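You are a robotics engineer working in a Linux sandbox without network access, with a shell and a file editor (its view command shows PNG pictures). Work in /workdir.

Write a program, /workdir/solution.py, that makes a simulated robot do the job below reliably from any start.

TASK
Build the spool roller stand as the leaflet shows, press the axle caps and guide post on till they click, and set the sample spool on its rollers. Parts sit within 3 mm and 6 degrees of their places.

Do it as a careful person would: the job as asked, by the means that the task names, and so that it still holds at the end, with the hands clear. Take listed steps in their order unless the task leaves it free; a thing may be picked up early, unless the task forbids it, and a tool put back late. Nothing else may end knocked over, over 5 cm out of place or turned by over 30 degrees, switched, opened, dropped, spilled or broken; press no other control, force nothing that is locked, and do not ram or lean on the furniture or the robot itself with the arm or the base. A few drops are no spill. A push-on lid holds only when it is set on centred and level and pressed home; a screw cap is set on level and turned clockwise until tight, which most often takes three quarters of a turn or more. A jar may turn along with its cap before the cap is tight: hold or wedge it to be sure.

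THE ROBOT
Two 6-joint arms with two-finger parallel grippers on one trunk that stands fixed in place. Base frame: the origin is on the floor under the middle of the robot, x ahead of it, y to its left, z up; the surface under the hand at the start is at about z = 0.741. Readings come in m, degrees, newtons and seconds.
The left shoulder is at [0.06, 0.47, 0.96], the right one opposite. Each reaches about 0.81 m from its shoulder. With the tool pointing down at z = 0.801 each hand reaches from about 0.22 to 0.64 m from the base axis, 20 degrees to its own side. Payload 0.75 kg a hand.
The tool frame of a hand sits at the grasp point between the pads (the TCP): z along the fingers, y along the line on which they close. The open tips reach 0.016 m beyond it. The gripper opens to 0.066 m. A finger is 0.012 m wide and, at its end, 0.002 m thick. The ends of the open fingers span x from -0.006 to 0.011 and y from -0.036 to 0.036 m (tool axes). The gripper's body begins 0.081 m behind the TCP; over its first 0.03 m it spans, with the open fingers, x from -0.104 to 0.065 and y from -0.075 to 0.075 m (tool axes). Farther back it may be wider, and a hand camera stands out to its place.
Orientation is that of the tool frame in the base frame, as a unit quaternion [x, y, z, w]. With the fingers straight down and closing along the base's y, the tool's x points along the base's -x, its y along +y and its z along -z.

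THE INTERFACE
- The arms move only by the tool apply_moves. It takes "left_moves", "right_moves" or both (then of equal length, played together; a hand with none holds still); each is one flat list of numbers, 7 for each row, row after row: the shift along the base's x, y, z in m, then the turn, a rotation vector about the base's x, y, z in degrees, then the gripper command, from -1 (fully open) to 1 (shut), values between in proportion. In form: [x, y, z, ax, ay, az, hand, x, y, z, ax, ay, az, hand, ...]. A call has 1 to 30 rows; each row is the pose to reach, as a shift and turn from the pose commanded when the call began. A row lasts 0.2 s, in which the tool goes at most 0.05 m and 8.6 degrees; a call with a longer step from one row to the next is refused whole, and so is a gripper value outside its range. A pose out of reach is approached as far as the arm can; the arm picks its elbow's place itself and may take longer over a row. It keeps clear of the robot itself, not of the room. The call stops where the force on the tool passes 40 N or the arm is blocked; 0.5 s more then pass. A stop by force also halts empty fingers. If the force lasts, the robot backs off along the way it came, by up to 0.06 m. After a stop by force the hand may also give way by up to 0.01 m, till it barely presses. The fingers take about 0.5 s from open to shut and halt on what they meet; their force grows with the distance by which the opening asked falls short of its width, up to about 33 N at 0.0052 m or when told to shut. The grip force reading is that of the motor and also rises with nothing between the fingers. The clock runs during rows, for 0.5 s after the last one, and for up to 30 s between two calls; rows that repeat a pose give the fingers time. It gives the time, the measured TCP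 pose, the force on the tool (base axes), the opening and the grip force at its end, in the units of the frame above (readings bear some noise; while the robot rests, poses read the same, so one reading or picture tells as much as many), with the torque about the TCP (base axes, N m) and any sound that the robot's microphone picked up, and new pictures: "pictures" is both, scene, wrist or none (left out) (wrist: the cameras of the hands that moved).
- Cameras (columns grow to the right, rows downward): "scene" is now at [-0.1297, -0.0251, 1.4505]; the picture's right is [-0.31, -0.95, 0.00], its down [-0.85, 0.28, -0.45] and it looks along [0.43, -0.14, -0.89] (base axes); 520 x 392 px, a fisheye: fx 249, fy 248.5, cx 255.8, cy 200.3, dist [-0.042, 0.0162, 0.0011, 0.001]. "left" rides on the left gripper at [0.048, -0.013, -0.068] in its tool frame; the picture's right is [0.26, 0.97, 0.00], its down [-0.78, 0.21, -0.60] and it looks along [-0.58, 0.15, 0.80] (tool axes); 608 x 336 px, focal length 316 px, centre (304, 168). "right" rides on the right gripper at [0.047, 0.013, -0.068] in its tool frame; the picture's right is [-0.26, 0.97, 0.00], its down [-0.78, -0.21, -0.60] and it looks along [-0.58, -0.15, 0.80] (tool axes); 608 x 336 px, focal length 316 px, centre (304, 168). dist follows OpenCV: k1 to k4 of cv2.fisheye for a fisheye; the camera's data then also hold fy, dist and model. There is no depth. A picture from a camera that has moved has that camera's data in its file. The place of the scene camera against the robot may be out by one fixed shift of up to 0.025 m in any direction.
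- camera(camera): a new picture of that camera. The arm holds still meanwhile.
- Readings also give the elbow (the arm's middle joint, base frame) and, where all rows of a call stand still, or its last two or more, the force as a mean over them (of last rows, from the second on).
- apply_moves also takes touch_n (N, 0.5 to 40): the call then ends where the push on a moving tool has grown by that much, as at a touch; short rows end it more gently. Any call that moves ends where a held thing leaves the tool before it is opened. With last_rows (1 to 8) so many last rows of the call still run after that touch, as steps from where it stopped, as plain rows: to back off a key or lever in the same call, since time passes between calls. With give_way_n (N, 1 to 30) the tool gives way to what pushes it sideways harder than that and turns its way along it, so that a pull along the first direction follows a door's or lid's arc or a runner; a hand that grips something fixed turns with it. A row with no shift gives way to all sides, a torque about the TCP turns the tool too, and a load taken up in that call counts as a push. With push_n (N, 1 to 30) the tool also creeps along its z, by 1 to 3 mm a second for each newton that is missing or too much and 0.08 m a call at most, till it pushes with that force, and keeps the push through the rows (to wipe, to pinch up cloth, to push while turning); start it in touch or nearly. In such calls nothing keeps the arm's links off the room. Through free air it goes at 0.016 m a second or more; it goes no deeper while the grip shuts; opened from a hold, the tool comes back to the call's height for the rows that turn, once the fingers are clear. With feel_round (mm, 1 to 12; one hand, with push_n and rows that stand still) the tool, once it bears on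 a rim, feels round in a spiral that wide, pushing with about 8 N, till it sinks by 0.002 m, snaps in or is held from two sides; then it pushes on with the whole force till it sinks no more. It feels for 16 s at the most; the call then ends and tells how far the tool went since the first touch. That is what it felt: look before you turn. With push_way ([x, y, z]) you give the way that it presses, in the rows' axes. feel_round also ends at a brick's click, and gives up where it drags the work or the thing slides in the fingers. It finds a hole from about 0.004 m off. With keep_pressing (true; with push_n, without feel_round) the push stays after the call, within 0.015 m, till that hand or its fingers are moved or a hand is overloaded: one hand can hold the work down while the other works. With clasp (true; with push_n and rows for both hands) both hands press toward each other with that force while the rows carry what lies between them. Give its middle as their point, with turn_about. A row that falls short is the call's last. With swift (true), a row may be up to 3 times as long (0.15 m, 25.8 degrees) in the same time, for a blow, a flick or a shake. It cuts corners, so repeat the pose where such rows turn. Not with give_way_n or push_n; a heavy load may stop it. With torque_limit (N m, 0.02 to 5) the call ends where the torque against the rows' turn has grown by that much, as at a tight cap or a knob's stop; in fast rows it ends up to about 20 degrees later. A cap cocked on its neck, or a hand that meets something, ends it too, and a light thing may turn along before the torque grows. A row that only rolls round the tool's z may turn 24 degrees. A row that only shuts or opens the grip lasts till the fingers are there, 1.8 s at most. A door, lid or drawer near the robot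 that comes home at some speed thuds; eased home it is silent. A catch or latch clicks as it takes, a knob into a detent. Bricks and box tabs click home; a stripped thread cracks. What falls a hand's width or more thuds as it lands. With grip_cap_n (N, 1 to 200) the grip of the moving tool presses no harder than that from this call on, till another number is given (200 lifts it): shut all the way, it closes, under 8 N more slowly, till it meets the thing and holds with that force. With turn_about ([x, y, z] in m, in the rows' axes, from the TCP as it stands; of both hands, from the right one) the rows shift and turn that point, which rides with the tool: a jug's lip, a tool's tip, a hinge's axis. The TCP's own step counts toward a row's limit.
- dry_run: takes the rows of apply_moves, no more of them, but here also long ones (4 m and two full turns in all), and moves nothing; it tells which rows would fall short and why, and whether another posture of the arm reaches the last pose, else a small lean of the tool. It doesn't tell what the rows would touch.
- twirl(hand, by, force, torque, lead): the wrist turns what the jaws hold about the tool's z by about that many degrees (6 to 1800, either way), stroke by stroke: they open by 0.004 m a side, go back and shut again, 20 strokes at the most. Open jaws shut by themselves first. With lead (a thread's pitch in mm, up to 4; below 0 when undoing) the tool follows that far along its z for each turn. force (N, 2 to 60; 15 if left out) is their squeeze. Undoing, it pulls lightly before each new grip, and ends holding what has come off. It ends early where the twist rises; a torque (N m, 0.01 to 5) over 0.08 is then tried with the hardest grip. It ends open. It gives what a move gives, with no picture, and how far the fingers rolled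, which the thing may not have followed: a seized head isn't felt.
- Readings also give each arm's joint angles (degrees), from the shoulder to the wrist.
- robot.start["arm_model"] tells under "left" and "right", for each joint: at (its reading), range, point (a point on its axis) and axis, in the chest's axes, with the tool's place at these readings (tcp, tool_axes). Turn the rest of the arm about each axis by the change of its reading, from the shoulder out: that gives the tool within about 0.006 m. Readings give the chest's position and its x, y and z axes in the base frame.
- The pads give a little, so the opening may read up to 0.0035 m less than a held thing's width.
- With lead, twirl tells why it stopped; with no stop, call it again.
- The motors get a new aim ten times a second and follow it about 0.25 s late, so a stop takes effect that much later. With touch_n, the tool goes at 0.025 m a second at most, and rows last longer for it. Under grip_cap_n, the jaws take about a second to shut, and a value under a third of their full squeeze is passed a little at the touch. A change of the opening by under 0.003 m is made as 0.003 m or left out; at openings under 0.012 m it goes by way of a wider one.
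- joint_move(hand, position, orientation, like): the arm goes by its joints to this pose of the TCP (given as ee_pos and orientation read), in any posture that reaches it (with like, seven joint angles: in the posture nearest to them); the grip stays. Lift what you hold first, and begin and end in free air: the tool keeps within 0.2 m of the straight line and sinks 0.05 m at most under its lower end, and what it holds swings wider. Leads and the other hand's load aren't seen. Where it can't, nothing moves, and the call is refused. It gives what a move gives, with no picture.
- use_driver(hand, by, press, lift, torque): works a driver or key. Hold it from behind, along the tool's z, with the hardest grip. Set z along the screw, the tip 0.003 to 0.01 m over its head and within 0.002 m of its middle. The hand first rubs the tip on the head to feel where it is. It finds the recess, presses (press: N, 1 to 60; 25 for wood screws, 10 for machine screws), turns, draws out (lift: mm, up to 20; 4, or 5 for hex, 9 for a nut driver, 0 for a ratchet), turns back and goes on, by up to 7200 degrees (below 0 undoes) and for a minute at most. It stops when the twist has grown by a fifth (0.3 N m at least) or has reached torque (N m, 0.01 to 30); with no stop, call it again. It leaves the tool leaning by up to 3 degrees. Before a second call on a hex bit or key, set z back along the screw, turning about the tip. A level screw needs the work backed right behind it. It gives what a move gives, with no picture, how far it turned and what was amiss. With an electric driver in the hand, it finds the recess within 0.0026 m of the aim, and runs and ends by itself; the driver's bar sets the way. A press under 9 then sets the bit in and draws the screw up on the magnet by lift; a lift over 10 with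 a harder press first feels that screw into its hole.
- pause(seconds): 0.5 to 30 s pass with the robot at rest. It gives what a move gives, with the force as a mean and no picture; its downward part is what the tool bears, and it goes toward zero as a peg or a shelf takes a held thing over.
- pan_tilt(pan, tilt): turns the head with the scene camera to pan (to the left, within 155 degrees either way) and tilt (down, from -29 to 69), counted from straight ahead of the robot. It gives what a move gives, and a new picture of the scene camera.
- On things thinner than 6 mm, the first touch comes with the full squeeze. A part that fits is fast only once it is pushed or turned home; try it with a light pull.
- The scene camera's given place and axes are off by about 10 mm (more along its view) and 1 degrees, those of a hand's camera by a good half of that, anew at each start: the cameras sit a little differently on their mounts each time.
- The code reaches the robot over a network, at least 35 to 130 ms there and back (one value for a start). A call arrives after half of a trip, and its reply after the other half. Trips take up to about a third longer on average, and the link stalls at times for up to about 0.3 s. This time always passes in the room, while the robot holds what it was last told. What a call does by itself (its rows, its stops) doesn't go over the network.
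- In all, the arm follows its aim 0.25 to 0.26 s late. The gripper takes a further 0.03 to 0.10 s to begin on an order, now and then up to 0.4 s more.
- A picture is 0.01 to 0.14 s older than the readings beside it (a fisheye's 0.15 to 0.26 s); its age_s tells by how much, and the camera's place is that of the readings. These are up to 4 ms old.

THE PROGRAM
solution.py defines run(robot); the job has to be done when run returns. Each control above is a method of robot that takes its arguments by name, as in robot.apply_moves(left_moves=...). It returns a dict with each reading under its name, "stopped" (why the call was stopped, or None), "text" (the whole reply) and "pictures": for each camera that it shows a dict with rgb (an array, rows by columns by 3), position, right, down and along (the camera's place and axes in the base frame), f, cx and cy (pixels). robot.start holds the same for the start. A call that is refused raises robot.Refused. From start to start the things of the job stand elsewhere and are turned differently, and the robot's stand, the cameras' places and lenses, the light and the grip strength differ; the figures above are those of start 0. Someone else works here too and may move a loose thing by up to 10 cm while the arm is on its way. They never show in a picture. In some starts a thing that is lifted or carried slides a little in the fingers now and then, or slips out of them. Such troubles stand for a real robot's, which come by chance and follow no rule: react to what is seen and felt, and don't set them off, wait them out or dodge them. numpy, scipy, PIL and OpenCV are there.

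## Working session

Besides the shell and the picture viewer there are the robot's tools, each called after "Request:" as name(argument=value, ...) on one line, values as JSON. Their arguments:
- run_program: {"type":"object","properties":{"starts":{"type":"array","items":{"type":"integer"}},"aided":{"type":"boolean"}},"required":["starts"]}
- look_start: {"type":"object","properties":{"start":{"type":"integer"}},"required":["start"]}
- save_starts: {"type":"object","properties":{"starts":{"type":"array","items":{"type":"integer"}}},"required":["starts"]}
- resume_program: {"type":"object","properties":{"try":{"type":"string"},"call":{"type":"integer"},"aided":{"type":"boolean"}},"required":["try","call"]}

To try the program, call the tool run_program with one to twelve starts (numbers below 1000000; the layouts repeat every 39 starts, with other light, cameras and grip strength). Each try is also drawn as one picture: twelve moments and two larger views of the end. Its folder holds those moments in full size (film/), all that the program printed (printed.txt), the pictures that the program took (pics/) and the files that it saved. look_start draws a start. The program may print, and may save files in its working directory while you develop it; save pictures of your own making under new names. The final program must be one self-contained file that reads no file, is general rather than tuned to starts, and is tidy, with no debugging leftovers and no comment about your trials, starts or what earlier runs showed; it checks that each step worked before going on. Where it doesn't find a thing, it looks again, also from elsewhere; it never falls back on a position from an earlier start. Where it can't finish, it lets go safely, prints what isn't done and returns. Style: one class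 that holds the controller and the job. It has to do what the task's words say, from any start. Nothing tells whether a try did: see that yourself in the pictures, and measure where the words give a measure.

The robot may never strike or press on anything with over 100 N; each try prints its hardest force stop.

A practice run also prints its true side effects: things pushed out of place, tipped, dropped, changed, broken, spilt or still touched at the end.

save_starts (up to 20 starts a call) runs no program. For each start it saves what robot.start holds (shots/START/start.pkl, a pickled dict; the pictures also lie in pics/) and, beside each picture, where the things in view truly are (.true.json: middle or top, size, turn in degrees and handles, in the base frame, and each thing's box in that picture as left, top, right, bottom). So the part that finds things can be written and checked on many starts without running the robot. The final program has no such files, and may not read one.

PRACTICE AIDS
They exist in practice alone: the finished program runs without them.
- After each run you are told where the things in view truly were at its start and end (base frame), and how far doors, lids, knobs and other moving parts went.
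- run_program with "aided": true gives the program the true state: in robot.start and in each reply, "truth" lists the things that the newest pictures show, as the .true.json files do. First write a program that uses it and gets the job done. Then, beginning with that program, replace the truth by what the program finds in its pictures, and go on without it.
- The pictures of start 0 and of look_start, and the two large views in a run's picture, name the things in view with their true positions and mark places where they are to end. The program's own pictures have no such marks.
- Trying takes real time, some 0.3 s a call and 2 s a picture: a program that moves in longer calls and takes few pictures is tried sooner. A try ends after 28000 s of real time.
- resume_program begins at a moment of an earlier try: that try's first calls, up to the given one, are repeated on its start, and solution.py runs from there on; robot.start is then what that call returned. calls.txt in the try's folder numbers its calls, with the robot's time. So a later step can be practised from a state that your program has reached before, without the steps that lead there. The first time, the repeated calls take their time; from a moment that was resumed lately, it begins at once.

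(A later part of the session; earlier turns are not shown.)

View /workdir/v/a.png

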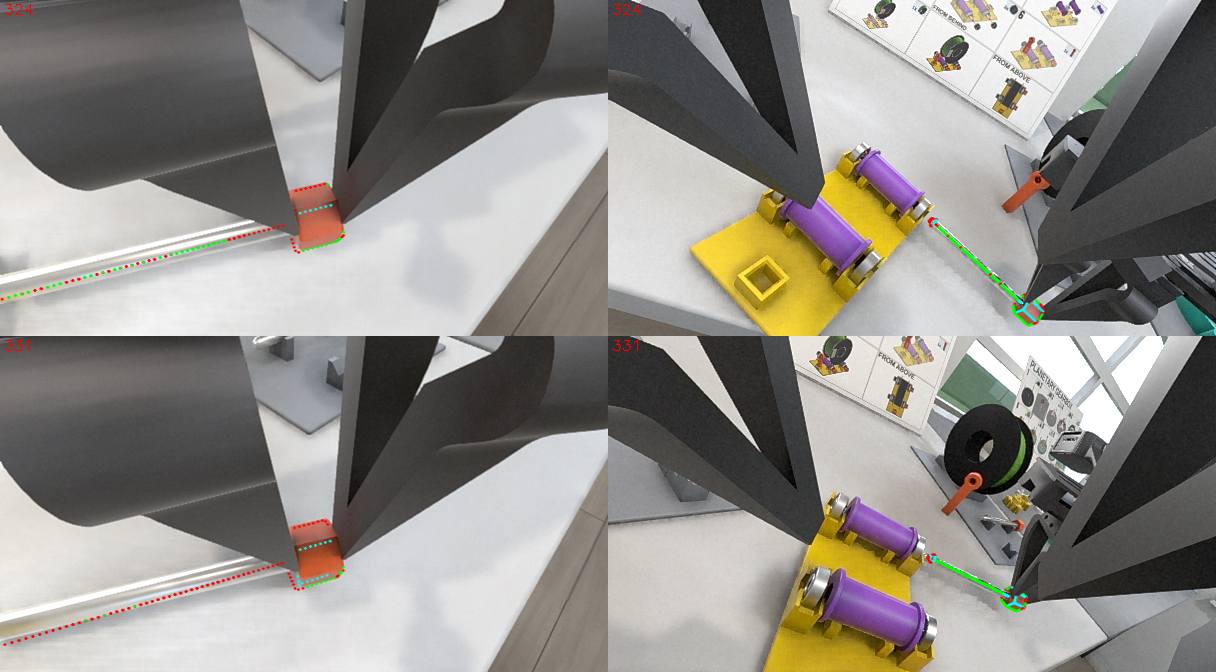

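```bash
cd /workdir && cat src/50_vision.py tools/replay.py
```

```text
# ---------------------------------------------------------------- seeing

HUES = {'yellow': (30, 64, 0.5), 'orange': (-8, 26, 0.5), 'purple': (255, 315, 0.35),
        'green': (68, 135, 0.4), 'blue': (195, 240, 0.35)}
PALETTE = ['nothing', *HUES, 'black', 'grey', 'steel', 'chrome', 'unseen']
TINTS = {'yellow': (0.5, 0.5, -1.1), 'orange': (1.0, -0.6, -0.5), 'purple': (0.9, -2.1, 1.1),
         'green': (-0.4, 1.1, -0.8), 'blue': (-1.6, 0.0, 1.5), 'black': (-0.15, -0.2, -0.15)}


def make_view(rgb, camera, focal, centre):
    """A pinhole picture, balanced so that the table is white, with the camera's pose."""
    rgb = rgb.astype(np.float32)
    sample = rgb[::4, ::4].reshape(-1, 3)
    greys = sample[np.ptp(sample, axis=1) <= 0.35 * sample.max(1)]
    white = greys[greys.sum(1) >= np.percentile(greys.sum(1), 70)].mean(0) if len(greys) else 255
    rgb /= white + 1
    return Record(rgb=rgb, camera=camera, focal=focal, centre=np.array(centre), hidden=np.zeros(rgb.shape[:2], bool),
                  grain=np.median(np.abs(np.diff(rgb.mean(2)))))


def has_colour(rgb, colour, strictness=1):
    """Which pixels show one of the parts' colours."""
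    hue, saturation, value = np.moveaxis(cv2.cvtColor(np.maximum(rgb, 0), cv2.COLOR_RGB2HSV), -1, 0)
    if colour == 'black':
        return (value < 0.45) & (saturation * value < 0.08)
    low, high, least = HUES[colour]
    return ((hue - low) % 360 < high - low) & (saturation > least * strictness) & (saturation * value > 0.07)


def project(view, points):
    """Pixels and depths of points."""
    local = apply(inv(view.camera), points)
    return local[..., :2] / np.maximum(local[..., 2:], 2 * MM) * view.focal + view.centre, local[..., 2]


def backproject(view, pixel, height):
    """The point at a height that a pixel shows."""
    ray = view.camera[:3, :3] @ np.r_[(np.asarray(pixel) - view.centre) / view.focal, 1]
    return view.camera[:3, 3] + ray * (height - view.camera[2, 3]) / min(ray[2], -0.05)


def render(view, bodies):
    """A picture of (shape, pose) bodies, later ones in front: for each pixel its number in PALETTE."""
    image = np.zeros(view.hidden.shape, np.uint8)
    for shape, T in bodies:
        solids = [(*project(view, apply(T, corners)), paint) for corners, paint in zip(shape.solids, shape.colours)]
        for pixels, depths, paint in sorted(solids, key=lambda solid: -solid[1].mean()):
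            if depths.mean() > 0:
                outline = cv2.convexHull(np.round(pixels * 8).astype(np.int32))
                cv2.fillConvexPoly(image, outline, PALETTE.index(paint), cv2.LINE_8, 3)
    return image


def hollowness(view, T):
    """How unlike its rim the middle of a cap's front looks."""
    rings = np.array([np.insert(polygon(radius), 0, 7, axis=1) for radius in (1, 2, 3, 5.8, 6.6)]) * MM
    pixels = np.float32(project(view, apply(T, rings))[0])
    shades = np.log(0.01 + cv2.remap(cv2.GaussianBlur(view.rgb.mean(2), (0, 0), 1.5), pixels, None, cv2.INTER_LINEAR))
    return np.abs(shades[:3] - np.median(shades[3:])).mean()


def blackness(views, T):
    """The share of a cap's silhouette that views show black."""
    return np.mean([has_colour(view.rgb, 'black')[render(view, [(CAP.shape, T)]) > 0].mean() for view in views])


def bare_table(view, height, outline):
    """The points around an outline that a view shows to lie on the same white top, well away from its edges."""
    grid = np.insert(np.dstack(np.mgrid[0:0.8:5 * MM, -0.8:0.8:5 * MM]), 2, height, axis=2)
    pixels, depths = project(view, grid)
    rgb = cv2.remap(cv2.blur(view.rgb, (5, 5)) * ~view.hidden[..., None], np.float32(pixels), None, cv2.INTER_LINEAR)
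    bare = ~grown((rgb.min(2) < 0.7) | (np.ptp(rgb, axis=2) > 0.1) | (depths < 0), 4)
    patches = cv2.connectedComponents(np.uint8(bare))[1][bare]
    beyond = np.array([overhang(outline, point) for point in grid[bare]])
    return grid[bare][np.isin(patches, patches[beyond == 0]) & (beyond < 60 * MM)]


def placed(group, T):
    return [(shape, T @ offset) for shape, offset in group]


def grown(mask, pixels):
    disc = cv2.getStructuringElement(cv2.MORPH_ELLIPSE, (2 * pixels + 1,) * 2)
    return cv2.dilate(mask.astype(np.uint8), disc) > 0


def unobstructed(view, points, bodies):
    """Which points lie in the picture with neither a finger nor another thing in front."""
    pixels, depths = project(view, points)
    free = (depths > 0.01) & (pixels > 3).all(1) & (pixels < np.array(view.hidden.shape[::-1]) - 4).all(1)
    free[free] = ~view.hidden[tuple(np.round(pixels[free, ::-1]).astype(int).T)]
    eye = view.camera[:3, 3]
    rays = unit(points - eye)
    for shape, T in bodies:
        near = free & (norm(np.cross(rays, T[:3, 3] - eye), axis=1) < shape.radius)
        if near.any():
            free[near] = cast(shape, apply(inv(T), eye), apply(inv(T), points[near])) > 0.99
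    return free


def visible_edges(view, shape, T, bodies):
    """The edge points of a shape that a view should show, each with the outward direction in the picture."""
    eye = apply(inv(T), view.camera[:3, 3])
    sight = unit(eye - shape.points)
    one, other = (shape.faces * sight).sum(2)
    outline = one * other < 0
    crease = (one > 0.15) & (other > 0.15) & ((shape.faces[0] * shape.faces[1]).sum(1) < 0.85)
    index = np.flatnonzero(outline | crease)
    index = index[unobstructed(view, apply(T, shape.points[index]), bodies)]
    index = index[cast(shape, eye, shape.points[index]) > 0.995]
    points = shape.points[index]
    outward = unit(np.cross(sight[index], shape.runs[index]))
    outward *= np.sign((outward * (shape.faces[0] + shape.faces[1] * outline[:, None])[index]).sum(1) + 1e-9)[:, None]
    pixel = outward * norm(points - eye, axis=1)[:, None] / view.focal
    outer = outline[index]
    for apart in 1, 3.5:
        outer[outer] = np.isinf(cast(shape, eye, (points + apart * pixel)[outer]))
    outer = np.where(shape.paint[index] == 'blue', other[index] > 0.35, outer)
    here, onward, beside = project(view, apply(T, [points, points + shape.spacing * shape.runs[index], points + pixel]))[0]
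    across = unit((onward - here)[:, ::-1] * [1, -1])
    across *= np.sign((across * (beside - here)).sum(1))[:, None]
    size = np.minimum(norm(onward - here, axis=1) / 2, 1) * (shape.paint[index] != 'unseen')
    shaft, stride = shape.paint[index] == 'chrome', np.ones((len(index), 1))
    stride[shaft, 0] = norm(points[shaft, 1:], axis=1) / 4 * view.focal / project(view, apply(T, points[shaft]))[1]
    points[shaft] *= X
    size[shaft] *= (outer * abs(shape.runs[index, 0]))[shaft]
    return Record(points=points, across=across, stride=stride, size=size, outer=outer, paint=shape.paint[index])


def profiles(image, pixels, steps, reach, smoothness=cv2.INTER_CUBIC):
    """An image along a line through each pixel, at every half step up to so many steps to both sides."""
    grid = np.float32(pixels[:, None] + steps[:, None] * np.arange(-reach, reach + 0.1, 0.5)[:, None])
    return cv2.remap(image, grid, None, smoothness, borderMode=cv2.BORDER_REPLICATE)


def sheen(lines):
    """How much each place along the lines looks like the middle of a shaft that is eight steps thick.

    A shaft has no outline, as its sides mirror the table. Only its top is unlike the ground on both sides.
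    """
    spans = np.lib.stride_tricks.sliding_window_view(lines, 23, axis=1)
    unlike = np.minimum(abs(spans - spans[..., :1]).max(2), abs(spans - spans[..., -1:]).max(2))
    return cv2.blur(np.minimum(10 * unlike, 1) @ np.hanning(23) / 11, (7, 1))[:, 3:-3] - 0.45


def find_edges(view, edges, T, reach):
    """Where the picture shows each edge point, within so many strides across it, and how much that counts."""
    pixels, steps = project(view, apply(T, edges.points))[0], edges.across * edges.stride
    if not len(pixels):
        return pixels, np.zeros(0)
    lines = profiles(view.rgb, pixels, steps, reach + 2)
    drops = lines[:, 2:-4] - lines[:, 4:-2]
    strength = np.abs(drops.mean(2))
    worth = np.where(edges.outer, 1.0, 0.3 * (reach < 3.5)) * edges.size
    for colour in set(edges.paint[edges.outer]):
        own = (edges.paint == colour) & edges.outer
        if colour in TINTS:
            inside = has_colour(lines[own], colour, 0.6)[:, :-6] | (colour == 'black')
            strength[own] = (drops[own] @ np.float32(TINTS[colour])) * inside
        elif colour == 'chrome':
            strength[own] = sheen(profiles(view.rgb, pixels[own], steps[own], reach + 7.5))
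    strength *= profiles(np.uint8(~view.hidden), pixels, steps, reach + 0.5, cv2.INTER_NEAREST)
    before, here, after = strength[:, :-2], strength[:, 1:-1], strength[:, 2:]
    offsets = np.arange(-reach, reach + 0.1, 0.5)
    peaks = here * (here >= before) * (here >= after)
    best = np.arange(len(peaks)), np.argmax(peaks * np.exp(-0.5 * (offsets / reach) ** 2), axis=1)
    between = (before - after)[best] / ((before - 2 * here + after)[best] - 1e-9)
    found = pixels + steps * (offsets[best[1]] + 0.25 * np.clip(between, -1, 1))[:, None]
    return found, worth * (peaks[best] > max(0.025, 4 * view.grain))


def edge_equations(view, edges, T, found):
    """The misfit of edge points in strides, and its change with a shift and turn of the shape."""
    points, across = apply(T, edges.points), edges.across / edges.stride
    pixels, depths = project(view, points)
    slope = np.c_[across * view.focal, -(across * (pixels - view.centre)).sum(1)] / depths[:, None]
    slope = slope @ view.camera[:3, :3].T
    return ((pixels - found) * across).sum(1), np.c_[slope, np.cross(points - T[:3, 3], slope)]


def fit(sights, guess, prior, reaches, jolt=np.zeros(6)):
    """Fits one pose to sights: a view, the group of bodies that it shows, and others that may be in the way.

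    The support is the share of the outline that the views bear out, of the whole group or of its first body.
    """
    T = moved(guess, jolt)
    for reach in reaches:
        matches = []
        for view, group, others in sights:
            for number, (shape, offset) in enumerate(group):
                edges = visible_edges(view, shape, T @ offset, [*others, *placed(group[:number] + group[number + 1:], T)])
                edges.points, edges.own = apply(offset, edges.points), number == 0
                matches.append((view, edges, *find_edges(view, edges, T, reach)))
        worth = np.concatenate([match[3] for match in matches])
        for _ in range(4):
            misfit, rows = map(np.concatenate, zip(*[edge_equations(v, e, T, found) for v, e, found, _ in matches]))
            weights = worth / (1 + (4 * misfit / reach) ** 2) / (reach / 2) ** 2
            information = rows.T @ (rows * weights[:, None])
            T = moved(T, -np.linalg.solve(information + prior, rows.T @ (weights * misfit) + prior @ gap(guess, T)))
    counted, own = np.hstack([np.outer((1, edges.own), edges.outer * edges.size) for _, edges, _, _ in matches])
    agreeing = (worth > 0) & (np.abs(misfit) < 1)
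    whole = agreeing @ counted / max(counted.sum(), 1)
    return Record(pose=T, information=information, shown=counted.sum(), whole=whole,
                  support=max(whole, agreeing @ own / (own.sum() + 20)))


def certainty(spreads, T=np.eye(4), axes=None):
    """The inverse covariance of pose T from three spreads in millimetres and three in degrees.

    They count along the base's axes, or along and about the axes of the given frame.
    """
    rows = np.eye(6)
    if axes is not None:
        rows[:3, 3:] = np.cross(axes[:3, 3] - T[:3, 3], np.eye(3))
        rows = np.kron(np.eye(2), axes[:3, :3].T) @ rows
    rows /= (np.array(spreads) * np.repeat([MM, DEG], 3))[:, None]
    return rows.T @ rows


def fit_fingers(views):
    """Fits the fingers to views in the tool's frame.

    A face that is lit as brightly as the table can hold the fit fast, so it is jolted, mostly along the sight.
    """
    sights, camera = [(view, [(view.fingers, np.eye(4))], []) for view in views], views[0].camera
    prior, ray = certainty((4, 4, 9, 0.5, 0.5, 0.5), axes=camera), unit(FINGERTIPS - camera[:3, 3])
    best = fit(sights, np.eye(4), prior, (50, 35, 20, 12, 8, 4, 2, 2))
    for shifts in np.random.default_rng(0).normal(size=(15, 20, 4)) @ np.vstack([1.2 * np.eye(3), 7 * ray]) * MM:
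        settled = best.support > 0.82
        for shift in shifts:
            found = fit(sights, np.eye(4), prior, (10, 6, 3, 2, 2), twist(pose(shift) @ best.pose))
            best = found if found.support > best.support + 0.01 else best
        if settled:
            break
    return best


def search(view, group, poses, reach, seen, painted):
    """Slides each pose over the table by up to so many pixels, till the group's colours best cover the picture's."""
    margin, results = reach + 8, []
    seen = np.pad(seen, margin).astype(np.float32)
    painted = {colour: np.pad(mask, margin) * seen for colour, mask in painted.items()}
    for T in poses:
        image = render(view, placed(group, T))
        x, y, w, h = cv2.boundingRect(image)
        if w < 2:
            continue
        window = np.s_[y:y + h + 2 * margin, x:x + w + 2 * margin]
        both, either = 0, 1
        for colour, mask in painted.items():
            stamp = np.pad(image[y:y + h, x:x + w] == PALETTE.index(colour), 8)
            common, shown, around = (cv2.matchTemplate(a[window], b.astype(np.float32), cv2.TM_CCORR)
                                     for a, b in ((mask, stamp), (seen, stamp), (mask, grown(stamp, 8))))
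            both, either = both + common, either + 0.8 * shown + 0.2 * float(stamp.sum()) + around - common
        _, overlap, _, shift = cv2.minMaxLoc(both / either)
        middle = backproject(view, project(view, T[:3, 3])[0] + shift - reach, T[2, 3])
        results.append(Record(overlap=overlap, pose=pose(middle - T[:3, 3]) @ T))
    return sorted(results, key=lambda result: -result.overlap)


def detect(view, kind, group, rests, table, others):
    """Poses on the table that would explain the patches of a thing's colour in a view, the best first."""
    colours = TINTS.keys() & {paint for shape, _ in group for paint in shape.colours}
    painted = {colour: has_colour(view.rgb, colour) for colour in colours}
    seen = ~view.hidden & ~grown(render(view, others) == PALETTE.index(kind.colour), 4)
    corners = np.vstack([apply(offset, solid) for shape, offset in group
                         for solid, paint in zip(shape.solids, shape.colours) if paint == kind.colour])
    middle = (corners.min(0) + corners.max(0)) / 2
    apart = 40 if kind is BEARING_RACK else 3
    count, patches = cv2.connectedComponents(np.uint8(grown(painted[kind.colour] & seen, apart)))
    patches, results = patches * (painted[kind.colour] & seen), []
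    for number, rest in product(np.argsort(-np.bincount(patches.ravel(), minlength=count)[1:])[:12] + 1, rests):
        pixels = np.argwhere(patches == number)[:, ::-1]
        point = backproject(view, pixels.mean(0), table + apply(rest, middle)[2])
        poses = pose(point) @ turns(Z, 36) @ pose(-apply(rest, middle)) @ rest
        areas = [(render(view, placed(group, T)) == PALETTE.index(kind.colour)).sum() for T in poses[::5]]
        if norm(point[:2]) < 0.9 and max(8, 0.25 * min(areas)) < len(pixels) < 2.5 * max(areas):
            found = [result for result in search(view, group, poses, 12 + apart, seen, painted) if result.overlap > 0.4]
            for _ in range(3):
                results += found[:1]
                found = [result for result in found if norm(gap(result.pose, found[0].pose)[3:]) > 45 * DEG]
    return sorted(results, key=lambda result: -result.overlap)


def solve_offsets(arms, sights):
    """The joint offsets under which all sights show one level base; also their certainty, the base and the misfit."""
    first = sights[0]
    base = twist(forward(first.arm.side, first.reading + first.arm.offset) @ first.base)
    guess = np.r_[arms[0].offset, arms[1].offset, base[[0, 1, 2, 5]]]
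    prior, state = block_diag(arms[0].sureness, arms[1].sureness, np.zeros((4, 4))), guess.copy()
    for round_ in range(8):
        base, normal, pull, misfits = pose(state[12:15], Z * state[15]), prior.copy(), prior @ (state - guess), []
        for sight in sights:
            side, columns = sight.arm.side, np.arange(6) + 6 * HANDS.index(sight.arm.side)
            q, rows = sight.reading + state[columns], np.zeros((6, 16))
            error = gap(base, forward(side, q) @ sight.base)
            rows[:, columns], rows[:, 12:] = jacobian(side, q, base[:3, 3]), -np.eye(6)[:, [0, 1, 2, 5]]
            weight = inv(inv(sight.information) + inv(certainty((0.3, 0.3, 0.3, 0.15, 0.15, 0.15))))
            weight /= 1 + (round_ > 2) * error @ weight @ error / 30
            normal, pull = normal + rows.T @ weight @ rows, pull + rows.T @ weight @ error
            misfits.append(norm(error[:2]))
        state -= np.linalg.solve(normal, pull)
    spread = inv(normal)
    return state[:12].reshape(2, 6), [inv(spread[k:k + 6, k:k + 6]) for k in (0, 6)], base, np.percentile(misfits, 70)


exec(open('/workdir/tools/dev.py').read())
def load(tag):
    d=sorted(glob.glob(f'/workdir/runs/{tag}*'),key=len)[0]; return pickle.load(open(d+'/log.pkl','rb'))
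class End(BaseException): pass
class Replay:
    class Refused(Exception): pass
    def __init__(s,L,stop=10**9): s.start=L['start']; s.c=L['calls']; s.i=0; s.stop=min(stop,len(s.c))
    def __getattr__(s,n):
        def f(**k):
            if s.i>=s.stop: raise End()
            m,_,r=s.c[s.i]
            if m!=n: print('diverged',s.i,m,n); raise End()
            s.i+=1; return r
        return f
KN={k.name:k for k in (BASE,BEARING,ROLLER,AXLE,CAP,POST,SPOOL,BEARING_RACK,AXLE_RACK)}
def restore(L,i):
    """builder, thing and views of logged fit i"""
    F=L['fits'][i]; b=Builder(Replay(L)); b.table=F['table']
    b.things=[Record(number=n,kind=KN[t[0]],pose=t[1],on=t[2],lost=t[3]) for n,t in enumerate(F['things'])]
    for t in b.things: t.on=None if t.on is None else b.things[t.on]
    b.base=b.things[0]; V=[]
    for call,side,cam,tool,w in F['views']:
        for h,(P,ww) in F['hands'].items(): b.arms[h].pose,b.arms[h].width=P,ww
        a=b.arms[side]; a.pose,a.width,a.mount=tool,w,inv(tool)@cam; b.robot.i=call; V.append(b.look(a))
    return b,b.things[F['n']],V,F
def show(b,t,v,T,sc=1.5,size=None):
    im=cv2.resize((np.clip(v.rgb[...,::-1]*.85,0,1)**.75*255).astype(np.uint8),None,fx=sc,fy=sc,interpolation=cv2.INTER_CUBIC); g=placed(b.group(t),T); P=[]
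    for k,(shape,W) in enumerate(g):
        e=visible_edges(v,shape,W,g[:k]+g[k+1:]+b.bodies(t)+v.hand)
        if not len(e.points): continue
        uv=project(v,apply(W,e.points))[0]; f,w=find_edges(v,e,W,2); ok=(w>0)&(norm(f-uv,axis=1)<1); P+=list(uv)
        for q,o,a in zip(uv,e.outer,ok): cv2.circle(im,tuple(np.round(((q+.5)*sc-.5)*8).astype(int)),6,((0,255,0) if a else (0,0,255)) if o else (255,255,0),-1,cv2.LINE_AA,3)
    if size: im=cv2.getRectSubPix(im,size,tuple(np.round(((np.max(P,0)+np.min(P,0))/2 if P else v.centre)*sc)+.5))
    return np.ascontiguousarray(im[::-1,::-1])
```

```bash
cd /workdir && cat tools/dev.py | head -20; cat > /tmp/a1.py <<'E'
exec(open('/workdir/tools/replay.py').read())
L=load('106_start296'); ims=[]
for i in (324,349,374,406):
    b,t,V,F=restore(L,i)
    prior=F['a'][0]
    for name,VV in (('own',V[:1]),('second',V[1:]),('both',V)):
        f=b.match(t,VV,F['guess'],prior,(8,5,3,2))
        print(i,name,round(f.support,2),round(f.shown),(gap(F['guess'],f.pose)/np.repeat([MM,DEG],3)).round(1))
    print('   final',(gap(F['guess'],F['pose'])/np.repeat([MM,DEG],3)).round(1))
    ims+= [show(b,t,V[0],F['guess'],1.3,(520,260)),show(b,t,V[1],F['guess'],2.6,(420,260)),show(b,t,V[1],F['pose'],2.6,(420,260))]
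cv2.imwrite('/workdir/v/a.png',np.vstack([np.hstack(ims[k:k+3]) for k in range(0,len(ims),3)]))
E
python3 /tmp/a1.py
```

```text
import glob,pickle,json,sys,time
import os; os.environ['OPENBLAS_NUM_THREADS']='1'
_src=''.join(open(f).read() for f in sorted(glob.glob('/workdir/src/[0-9]*.py'))); open('/tmp/all.py','w').write(_src); exec(compile(_src,'/tmp/all.py','exec'))
if os.path.exists('/workdir/v/a.png'): os.remove('/workdir/v/a.png')
np.set_printoptions(precision=2,suppress=True,linewidth=200)
U=np.repeat([MM,DEG],3)
def campose(p):
    T=np.eye(4); T[:3,:3]=Rotation.from_matrix(np.array([p['right'],p['down'],p['along']]).T).as_matrix(); T[:3,3]=p['position']; return T
def pview(p,cam=None): return make_view(p['rgb'],campose(p) if cam is None else cam,p['f'],(p['cx']-.5,p['cy']-.5))
def draw(view,items,sc=2,size=None,rot=True):
    im=cv2.resize((np.clip(view.rgb[...,::-1]*.85,0,1)**.75*255).astype(np.uint8),None,fx=sc,fy=sc,interpolation=cv2.INTER_CUBIC); c=None
    for shape,T in items:
        e=visible_edges(view,shape,T,[b for b in items if b[1] is not T]); uv=project(view,apply(T,e.points))[0]
        if c is None and len(uv): c=(uv.max(0)+uv.min(0))/2
        for q,o,p in zip(uv,e.outer,e.paint): cv2.circle(im,tuple(np.round(((q+.5)*sc-.5)*8).astype(int)),6,(0,255,255) if p=='unseen' else (0,255,0) if o else (255,255,0),-1,cv2.LINE_AA,3)
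    if size:
        if c is None: c=view.centre
        im=cv2.getRectSubPix(im,(size[0],size[1]),tuple(np.round(c*sc)+.5))
    return np.ascontiguousarray(im[::-1,::-1]) if rot else im
def mont(ims,cols,f='/workdir/v/a.png'):
324 own 0.55 128 [-0.  -0.4 -2.8 -2.7  2.2  0.3]
324 second 0.94 146 [ 1.7 -0.8  0.4  0.9  2.4 -0.3]
324 both 0.75 267 [-1.4  1.5  3.5  4.6  4.6  2.8]
   final [-1.4  1.5  3.5  4.6  4.6  2.8]
349 own 0.66 122 [-0.1  0.1  0.3  0.7  1.9  0.2]
349 second 0.86 143 [ 1.3 -0.2  3.4  2.6 -2.8 -0.5]
349 both 0.71 269 [-1.8  1.7  6.2  6.6  1.7  1.3]
   final [-1.8  1.7  6.4  5.  -1.8  1.2]
374 own 0.8 132 [-0.3 -0.1 -2.6  0.6  7.1 -1.1]
374 second 0.95 106 [ 0.9 -0.4  1.7  0.5 -1.  -0.1]
374 both 0.78 226 [-2.7  1.6  5.   2.9  0.2  1.1]
   final [-2.6  1.5  5.   2.9  0.5  1. ]
406 own 0.77 139 [ 2.  -1.3 -1.3 -0.6 -2.  -1.4]
406 second 0.84 115 [-2.   2.1 -1.6 -0.3  1.1  1.1]
406 both 0.84 261 [-0.6  2.2 -3.3  2.2  2.6  1.6]
   final [-0.6  2.2 -3.3  2.2  2.6  1.6]
```

View /workdir/v/a.png

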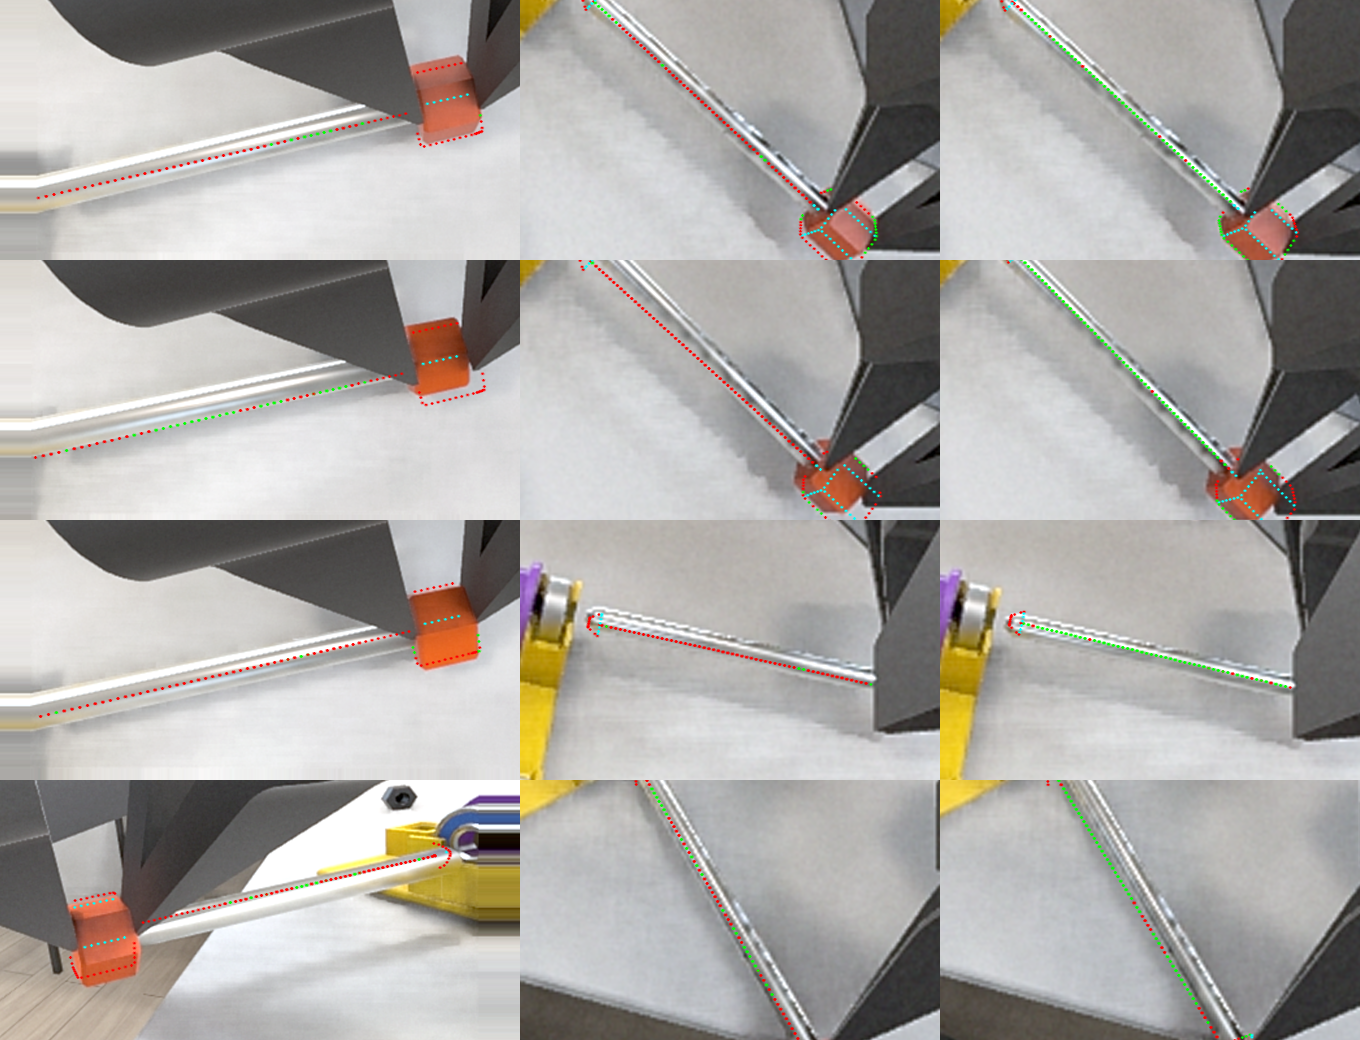

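```bash
cd /workdir && cat > /tmp/a2.py <<'E'
exec(open('/workdir/tools/replay.py').read())
import re
S=[]
for d in sorted(glob.glob('/workdir/runs/10[346]_start*')):
    tag=d.split('/')[-1]
    if not os.path.exists(d+'/log.pkl'): continue
    ev=open(d+'/ev.txt').read().split('\n'); L=None
    for k,l in enumerate(ev):
        m=re.search(r'fit (\d+) insp axle (\S+) ',l)
        if m and 'cap' not in l and 'tie base' in ev[k-1]:
            L=L or load(tag); i=int(m.group(1)); b,t,V,F=restore(L,i)
            if len(V)<2: print(tag,i,'one view'); continue
            tr=L['calls'][F['views'][0][0]][2]['truth']; tr=tr['things'] if isinstance(tr,dict) else tr
            tr2=L['calls'][F['views'][1][0]][2]['truth']; tr=tr+(tr2['things'] if isinstance(tr2,dict) else tr2)
            ax=min([x for x in tr if x['name']=='steel axle'],key=lambda x:norm(np.array(x['centre'])-F['pose'][:3,3])); bs=[x for x in tr if x['name']=='roller stand base'][0]
            p=np.array(bs['centre']); p[2]=bs['foot_top_z'][0]
            truth=np.array(ax['centre'])+b.base.pose[:3,3]-p
            e=b.base.pose[:3,:3].T@(F['pose'][:3,3]-truth)/MM
            ang=[np.degrees(np.arctan2(*(b.base.pose[:3,:3].T@(v.camera[:3,3]-F['pose'][:3,3]))[1:])) for v in V]
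            nxt=[x for x in ev[k+1:k+400]]; n=0; 
            for x in nxt:
                if '> release' in x: break
                mm=re.search(r'dbg feed \d+j?:(\S+)',x)
                if mm:
                    n+=1
                    if float(mm.group(1))<88: break
            else: x=''
            print(tag,i,m.group(2),'err',e.round(1),'sights',np.round(ang),'pecks',n,'FAIL' if 'release' in x else '')
            for v in V: v.fingers=None
            b.robot=None
            S.append(dict(tag=tag,i=i,truth=truth,ax=ax))
pickle.dump(S,open('/tmp/axS.pkl','wb'))
E
time python3 /tmp/a2.py
```

```text
103_start29 325 0.83/189 err [ 0.6 -1.1  0.3] sights [-39.  19.] pecks 14 
103_start29 348 0.88/212 err [ 1.2 -0.1 -1. ] sights [-25.  35.] pecks 23 
103_start43 209 0.78/209 err [ 0.2  1.5 -2. ] sights [-23.  32.] pecks 14 
103_start43 231 0.82/227 err [ 0.1  0.6 -0.9] sights [-26.  46.] pecks 14 FAIL
103_start47 218 0.68/234 err [ 1.5 -0.   1.6] sights [-25. -58.] pecks 25 
103_start47 254 0.79/228 err [-0.4 -1.8 -1.1] sights [ 75. -21.] pecks 11 
103_start52 221 0.89/191 err [-0.2 -0.9 -0. ] sights [-38.  20.] pecks 7 FAIL
103_start52 254 0.90/185 err [ 0.2 -0.3  0.1] sights [-23.  35.] pecks 7 FAIL
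103_start61 203 0.76/229 err [-1.1 -0.5  1.2] sights [-19. -49.] pecks 13 
103_start61 223 0.76/269 err [ 1.  -0.5 -0.3] sights [ 43. -35.] pecks 15 
103_start66 214 0.94/254 err [0.  0.6 0. ] sights [-26. -51.] pecks 15 
103_start66 231 0.89/260 err [ 0.3  0.5 -0.6] sights [ 20. -34.] pecks 15 
103_start69 208 0.82/215 err [ 0.3 -0.7 -1.4] sights [-50.  20.] pecks 15 
103_start69 227 0.86/228 err [-0.  -0.9 -0.2] sights [-37.  46.] pecks 17 
103_start70 303 0.87/205 err [ 1.1 -0.3 -1.2] sights [-49.  11.] pecks 16 
103_start70 320 0.89/202 err [-0.7  0.8 -0.1] sights [-29.  35.] pecks 14 
103_start75 218 0.76/201 err [ 2.1 -0.8 -0.1] sights [-41.  11.] pecks 21 FAIL
103_start75 261 0.85/233 err [-0.5 -0.7  0.4] sights [ 20. -61.] pecks 34 FAIL
103_start75 268 0.81/246 err [-0.2  0.3  0.2] sights [ 15. -59.] pecks 10 
103_start76 212 0.79/214 err [-0.  -0.8  0.1] sights [  5. -59.] pecks 13 
103_start76 231 0.81/235 err [ 0.3 -1.2 -0.3] sights [ 35. -49.] pecks 17 
103_start9 231 0.81/254 err [-0.5  0.7 -2.9] sights [-24. -49.] pecks 9 FAIL
103_start9 275 0.82/216 err [-0.1  0.1 -1.1] sights [-19.  35.] pecks 20 
104_start234 232 0.86/198 err [ 1.2 -1.   0.8] sights [-30.  32.] pecks 17 
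104_start234 251 0.76/220 err [ 0.4 -0.4 -0.7] sights [ 32. -31.] pecks 15 
104_start235 275 0.77/255 err [-5.7  1.9  0.3] sights [-35.  50.] pecks 0 
104_start236 317 0.76/220 err [ 1.7  0.6 -1. ] sights [-22. -49.] pecks 24 
104_start236 334 0.80/243 err [-0.8 -1.2 -1.1] sights [ 44. -36.] pecks 10 
104_start237 215 0.69/225 err [ 1.9 -2.4  1.5] sights [-21. -48.] pecks 36 FAIL
104_start237 222 0.83/220 err [ 3.  -1.   0.5] sights [-31. -56.] pecks 8 FAIL
104_start237 267 0.80/230 err [ 1.  -1.9  1.9] sights [  2. -37.] pecks 32 FAIL
104_start237 274 0.68/238 err [ 0.9  1.4 -2.2] sights [  3. -33.] pecks 41 FAIL
104_start237 281 0.84/243 err [ 1.4  3.6 -4.4] sights [  2. -36.] pecks 4 
104_start239 268 0.84/210 err [-0.5 -0.5 -0.6] sights [-40.  31.] pecks 17 
104_start240 216 0.86/240 err [-0.5 -0.6  0.3] sights [ 37. -46.] pecks 14 
104_start240 233 0.79/264 err [ 0.4 -1.  -1. ] sights [  4. -33.] pecks 19 
104_start245 204 0.80/207 err [-1.5 -3.4  3. ] sights [-23. -61.] pecks 37 FAIL
104_start245 211 0.80/220 err [-2.6  0.5  1.4] sights [-25. -60.] pecks 10 
104_start245 235 0.77/229 err [0.4 1.4 0.1] sights [83. -9.] pecks 8 
104_start246 212 0.82/265 err [ 0.7  0.6 -1.2] sights [-29. -60.] pecks 15 
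104_start246 237 0.88/211 err [ 0.5 -0.1 -1.2] sights [-21.  51.] pecks 16 
104_start248 261 0.86/247 err [ 1.  -1.8 -0.2] sights [ 22. -60.] pecks 13 
104_start248 303 0.91/279 err [-0.9 -1.8  0.6] sights [-15. -50.] pecks 15 
106_start289 292 0.80/203 err [ 0.7  0.4 -2.5] sights [-46.   5.] pecks 12 
106_start289 309 0.81/221 err [-0.  -0.1 -0.2] sights [-30.  43.] pecks 14 
106_start290 254 0.77/224 err [-1.  -2.4 -0.9] sights [-44.  12.] pecks 12 
106_start290 271 0.89/231 err [-0.1 -1.5 -1.1] sights [-42.  33.] pecks 15 
106_start291 237 0.90/207 err [ 0.4  2.5 -3.2] sights [-28. -58.] pecks 22 
106_start291 259 0.84/230 err [-0.5  0.5 -2.2] sights [ 22. -60.] pecks 19 
106_start292 217 0.77/258 err [ 0.1 -0.7 -1. ] sights [-8. 32.] pecks 10 
106_start292 234 0.78/215 err [ 0.6 -0.6 -1.6] sights [-38.  48.] pecks 14 
106_start296 324 0.75/267 err [-0.9 -3.   3.3] sights [-21. -51.] pecks 32 FAIL
106_start296 331 0.66/223 err [-1.7 -5.8  6.6] sights [-27. -56.] pecks 40 FAIL
106_start296 338 0.69/227 err [-1.9 -6.1  6.5] sights [-28. -56.] pecks 39 FAIL
106_start296 349 0.77/265 err [ 1.8 -5.9  5.6] sights [-21. -51.] pecks 33 FAIL
106_start296 356 0.72/228 err [ 0.  -6.2  7.9] sights [-21. -55.] pecks 32 FAIL
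106_start296 363 0.72/229 err [-0.9 -7.1  8. ] sights [-24. -50.] pecks 32 FAIL
106_start296 374 0.79/225 err [-0.1 -2.4  4.3] sights [-19. -50.] pecks 32 FAIL
106_start296 381 0.79/225 err [-0.2 -3.8  5. ] sights [-20. -49.] pecks 34 
106_start296 406 0.84/261 err [ 0.5 -3.7 -1.3] sights [ 67. -20.] pecks 65 
106_start297 227 0.87/225 err [ 0.8  1.6 -1.9] sights [-22. -50.] pecks 35 
106_start297 250 0.78/227 err [-0.2 -1.1  0.5] sights [-13. -44.] pecks 17 
106_start298 296 0.67/202 err [ 0.4 -3.9 -7.3] sights [-21.  30.] pecks 4 
106_start298 321 0.67/241 err [ 0.5 -0.2  0.7] sights [ 31. -46.] pecks 17 
106_start298 349 0.79/276 err [ 2.  -0.7  0.1] sights [ 77. -22.] pecks 34 
106_start299 222 0.92/196 err [ 1.8 -1.8 -0.6] sights [-37.  30.] pecks 16 
106_start299 239 0.90/204 err [ 0.1 -1.6  0.9] sights [-25.  35.] pecks 17 
106_start301 215 0.86/248 err [-0.3  0.5  0.7] sights [-20. -57.] pecks 10 
106_start301 243 0.85/252 err [-0.5  0.5 -0.3] sights [ 77. -21.] pecks 14 
106_start305 238 0.72/197 err [ 0.8 -1.1 -0.3] sights [-57.   5.] pecks 16 
106_start305 265 0.79/210 err [ 0.7 -0.6  0.1] sights [-35.  41.] pecks 24 
106_start306 300 0.78/223 err [-0.6  1.4 -0.7] sights [-46.  10.] pecks 17 
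106_start306 320 0.89/227 err [-0.   0.2 -0.3] sights [-35.  43.] pecks 16 
106_start307 222 0.93/210 err [ 1.1  1.6 -1.7] sights [-21. -49.] pecks 18 
106_start307 255 0.76/232 err [-0.6 -0.9 -0.6] sights [ 38. -36.] pecks 15 
real	0m11.727s
user	0m9.001s
sys	0m1.887s
```

```bash
cd /workdir && python3 tools/ax.py 106_start298 | cut -c1-500;python3 tools/ax.py 106_start297 | cut -c1-500; python3 tools/ev.py 106_start298 680 1150 "axle|trouble|width|TEXT|>|shaft" | cut -c1-170 | head -60; python3 tools/fits.py 106_start298 2 1 - 296
```

```text
 
689 S L [28x 0:95.7..0:15.9] 
866 S rf L [59x 0:95.6..22:16.9] s6 [17.7 -0.3 0.3] 1.2 P1130 s6 [3.6 1.2 1.4] 1.2 
1260 S s4 [-0.5 0.2 0.3] 2.0 P1307 s6 [1.2 0.2 1.7] 1.6 
1423 S L [156x 0:95.1..14:18.0] s7 [16.4 -0.3 0.6] 2.6 P1916 s7 [0.1 0.2 0.1] 0.2
 
560 S L [111x 0:96.4..21:17.0] s6 [16.7 0.3 0.5] 2.4 P1003 s6 [0.9 0.6 1.1] 1.2 
1130 S L ! held thing left tool; comma rf 
1183 S L [70x 0:95.4..14:16.6] s7 [16.7 0.3 0.4] 1.8 P1420 s7 [1.5 0.2 0.9] 1.9
689 > mount 6 
689 > seize axle axle 
695 f290 seiz axle rack .87/345 d [.8 -1 -.8 .2 -.2 .2] err[1.1 3.6 -.3] 
695 f291 seiz axle .87/141 d [.1 -.1 0 0 0 -.2] err[.6 2.9 -.8] tilt 90 
705 dbg shaft .7 
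708 > close_on right axle 
716 width 13 grasp err [0 -.5 .4 -.7 -.5 0] 
721 > line_up right axle 
737 f296 insp axle .67/202 d [-.2 -.6 -7.4 -4.7 2.1 2.4] err[-.8 5.3 -7.3] tilt 90 
742 > close_on left base 
759 width 32.4 grasp err [.8 -.2 .4 .1 .1 0] 
836 > release right 
846 > release left 
852 > mount 6 
863 f301 lies axle NONE 
866 f303 lies axle NONE 
866 > seize axle axle 
866 > refind axle 
875 f306 lies axle NONE 
880 f308 lies axle NONE 
880 > find axle 
883 sfit 309 sightings axle .75/125 d [1.9 -.6 0 0 0 5.1] err[5.1 2.1 .2] tilt 93 
883 sfit 310 sightings axle .24/88 d [5.2 -3.8 0 0 0 7.7] err[-47.5 -80.9 .2] tilt 93 
883 sfit 311 sightings axle .78/112 d [-.8 1.7 0 0 0 1.4] err[26.2 -46.4 .2] tilt 93 
886 f312 find axle .73/162 d [-3 1.6 0 0 0 -2.9] err[2.2 3.7 .2] tilt 93 
886 sfit 313 sightings axle .59/162 d [1.6 -.3 0 0 0 -2.2] err[-2 6 .2] tilt 93 
886 sfit 314 sightings axle .39/65 d [2.9 -4.5 0 0 0 5.6] err[-42.3 -87.1 .2] tilt 93 
886 sfit 315 sightings axle .70/151 d [1.7 10.5 0 0 0 11.7] err[26.5 -46.9 .2] tilt 93 
891 f316 seiz axle .86/166 d [-.7 .4 0 0 0 1.3] err[1.5 4.1 .2] tilt 93 
891 > close_on right axle 
903 width 13 grasp err [-.2 .1 -.1 .1 0 0] 
907 > line_up right axle 
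920 f321 insp axle .67/241 d [0 .1 .5 -1.1 -1.7 .8] err[.8 5.1 1] tilt 91 
924 > close_on left base 
936 width 32.2 grasp err [-.4 1 -.5 0 -.1 0] 
1097 > release right 
1115 > release left 
1121 > mount 6 
1130 f326 lies axle .89/138 d [-.6 -.6 .9 1.8 1.2 -.1] err[.8 3.7 1.5] tilt 90 
1130 > press_home 6 .017738930533678497 
```

View /workdir/v/a.png

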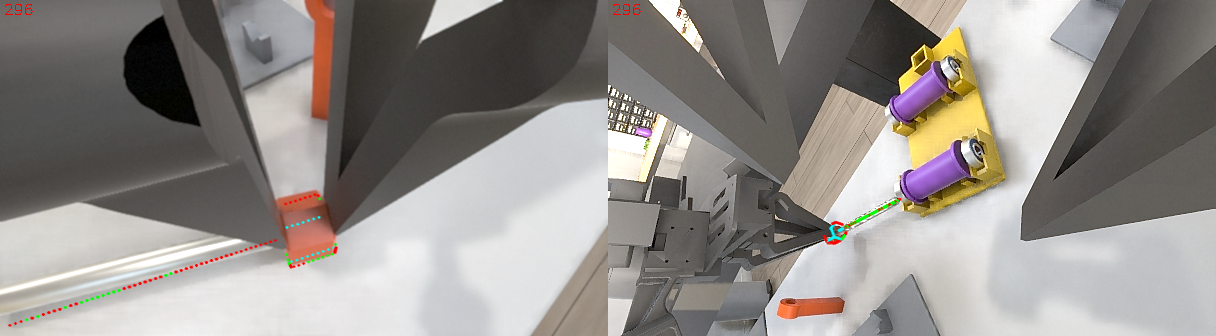

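```bash
cd /workdir && cat > /tmp/a3.py <<'E'
exec(open('/workdir/tools/replay.py').read())
S=pickle.load(open('/tmp/axS.pkl','rb')); D=[]; cur=None
for s in S:
    if s['tag'] in ('104_start235','104_start237'): continue
    if cur!=s['tag']: L=load(s['tag']); cur=s['tag']
    F=L['fits'][s['i']]
    calls={c[0]:L['calls'][c[0]] for c in F['views']}
    st={k:v for k,v in L['start'].items() if k!='pictures'}; st['pictures']={h:{k:v for k,v in L['start']['pictures'][h].items() if k!='rgb'} for h in HANDS}
    D.append(dict(s,L=dict(start=st,fits={s['i']:F},calls=calls)))
pickle.dump(D,open('/tmp/axD.pkl','wb')); print(len(D), D[0]['ax'])
E
python3 /tmp/a3.py; cat > /tmp/ad.py <<'E'
exec(open('/workdir/tools/replay.py').read())
D=pickle.load(open('/tmp/axD.pkl','rb'))
class C(dict):
    def __len__(s): return 10**6
for s in D:
    s['L']['calls']=C(s['L']['calls']); s['b'],s['t'],s['V'],s['F']=restore(s['L'],s['i'])
E
cat > /tmp/a4.py <<'E'
exec(open('/tmp/ad.py').read())
ims=[]
for s in D:
    b,t,V,F=s['b'],s['t'],s['V'],s['F']; T=F['pose']; row=[]
    for v in V:
        xs=np.linspace(-50,40,46); P=apply(T,np.outer(xs*MM,X)); px,dep=project(v,P); d=unit(px[-1]-px[0]); ac=d[::-1]*[1,-1]
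        up=project(v,P[20]+Z*MM)[0]-px[20]; ac=ac*(-1 if ac@up>0 else 1)
        st=ac*(v.focal*MM/dep)[:,None]
        ln=profiles(v.rgb*~v.hidden[...,None],px,st,14); ln[~((px>0).all(1)&(px<[608,336]).all(1))]=0
        im=cv2.resize((np.clip(ln.transpose(1,0,2)[...,::-1]*.8,0,1)*255).astype(np.uint8),(76,114)); im[[41,73],:6]=(0,0,255); im[[41,73],-6:]=(0,0,255); row.append(im)
    im=np.ascontiguousarray(np.pad(np.hstack(row),((0,2),(0,4),(0,0)))); cv2.putText(im,s['tag'][9:]+':'+str(s['i']),(2,10),0,.35,(255,0,0),1); ims.append(im)
mont(ims,9)
E
python3 /tmp/a4.py
```

```text
69 {'name': 'steel axle', 'centre': [0.462, -0.092, 0.762], 'size': [0.017, 0.02, 0.112], 'yaw': -133.0, 'tilt': 86, 'foot_top_z': [0.749, 0.776]}
```

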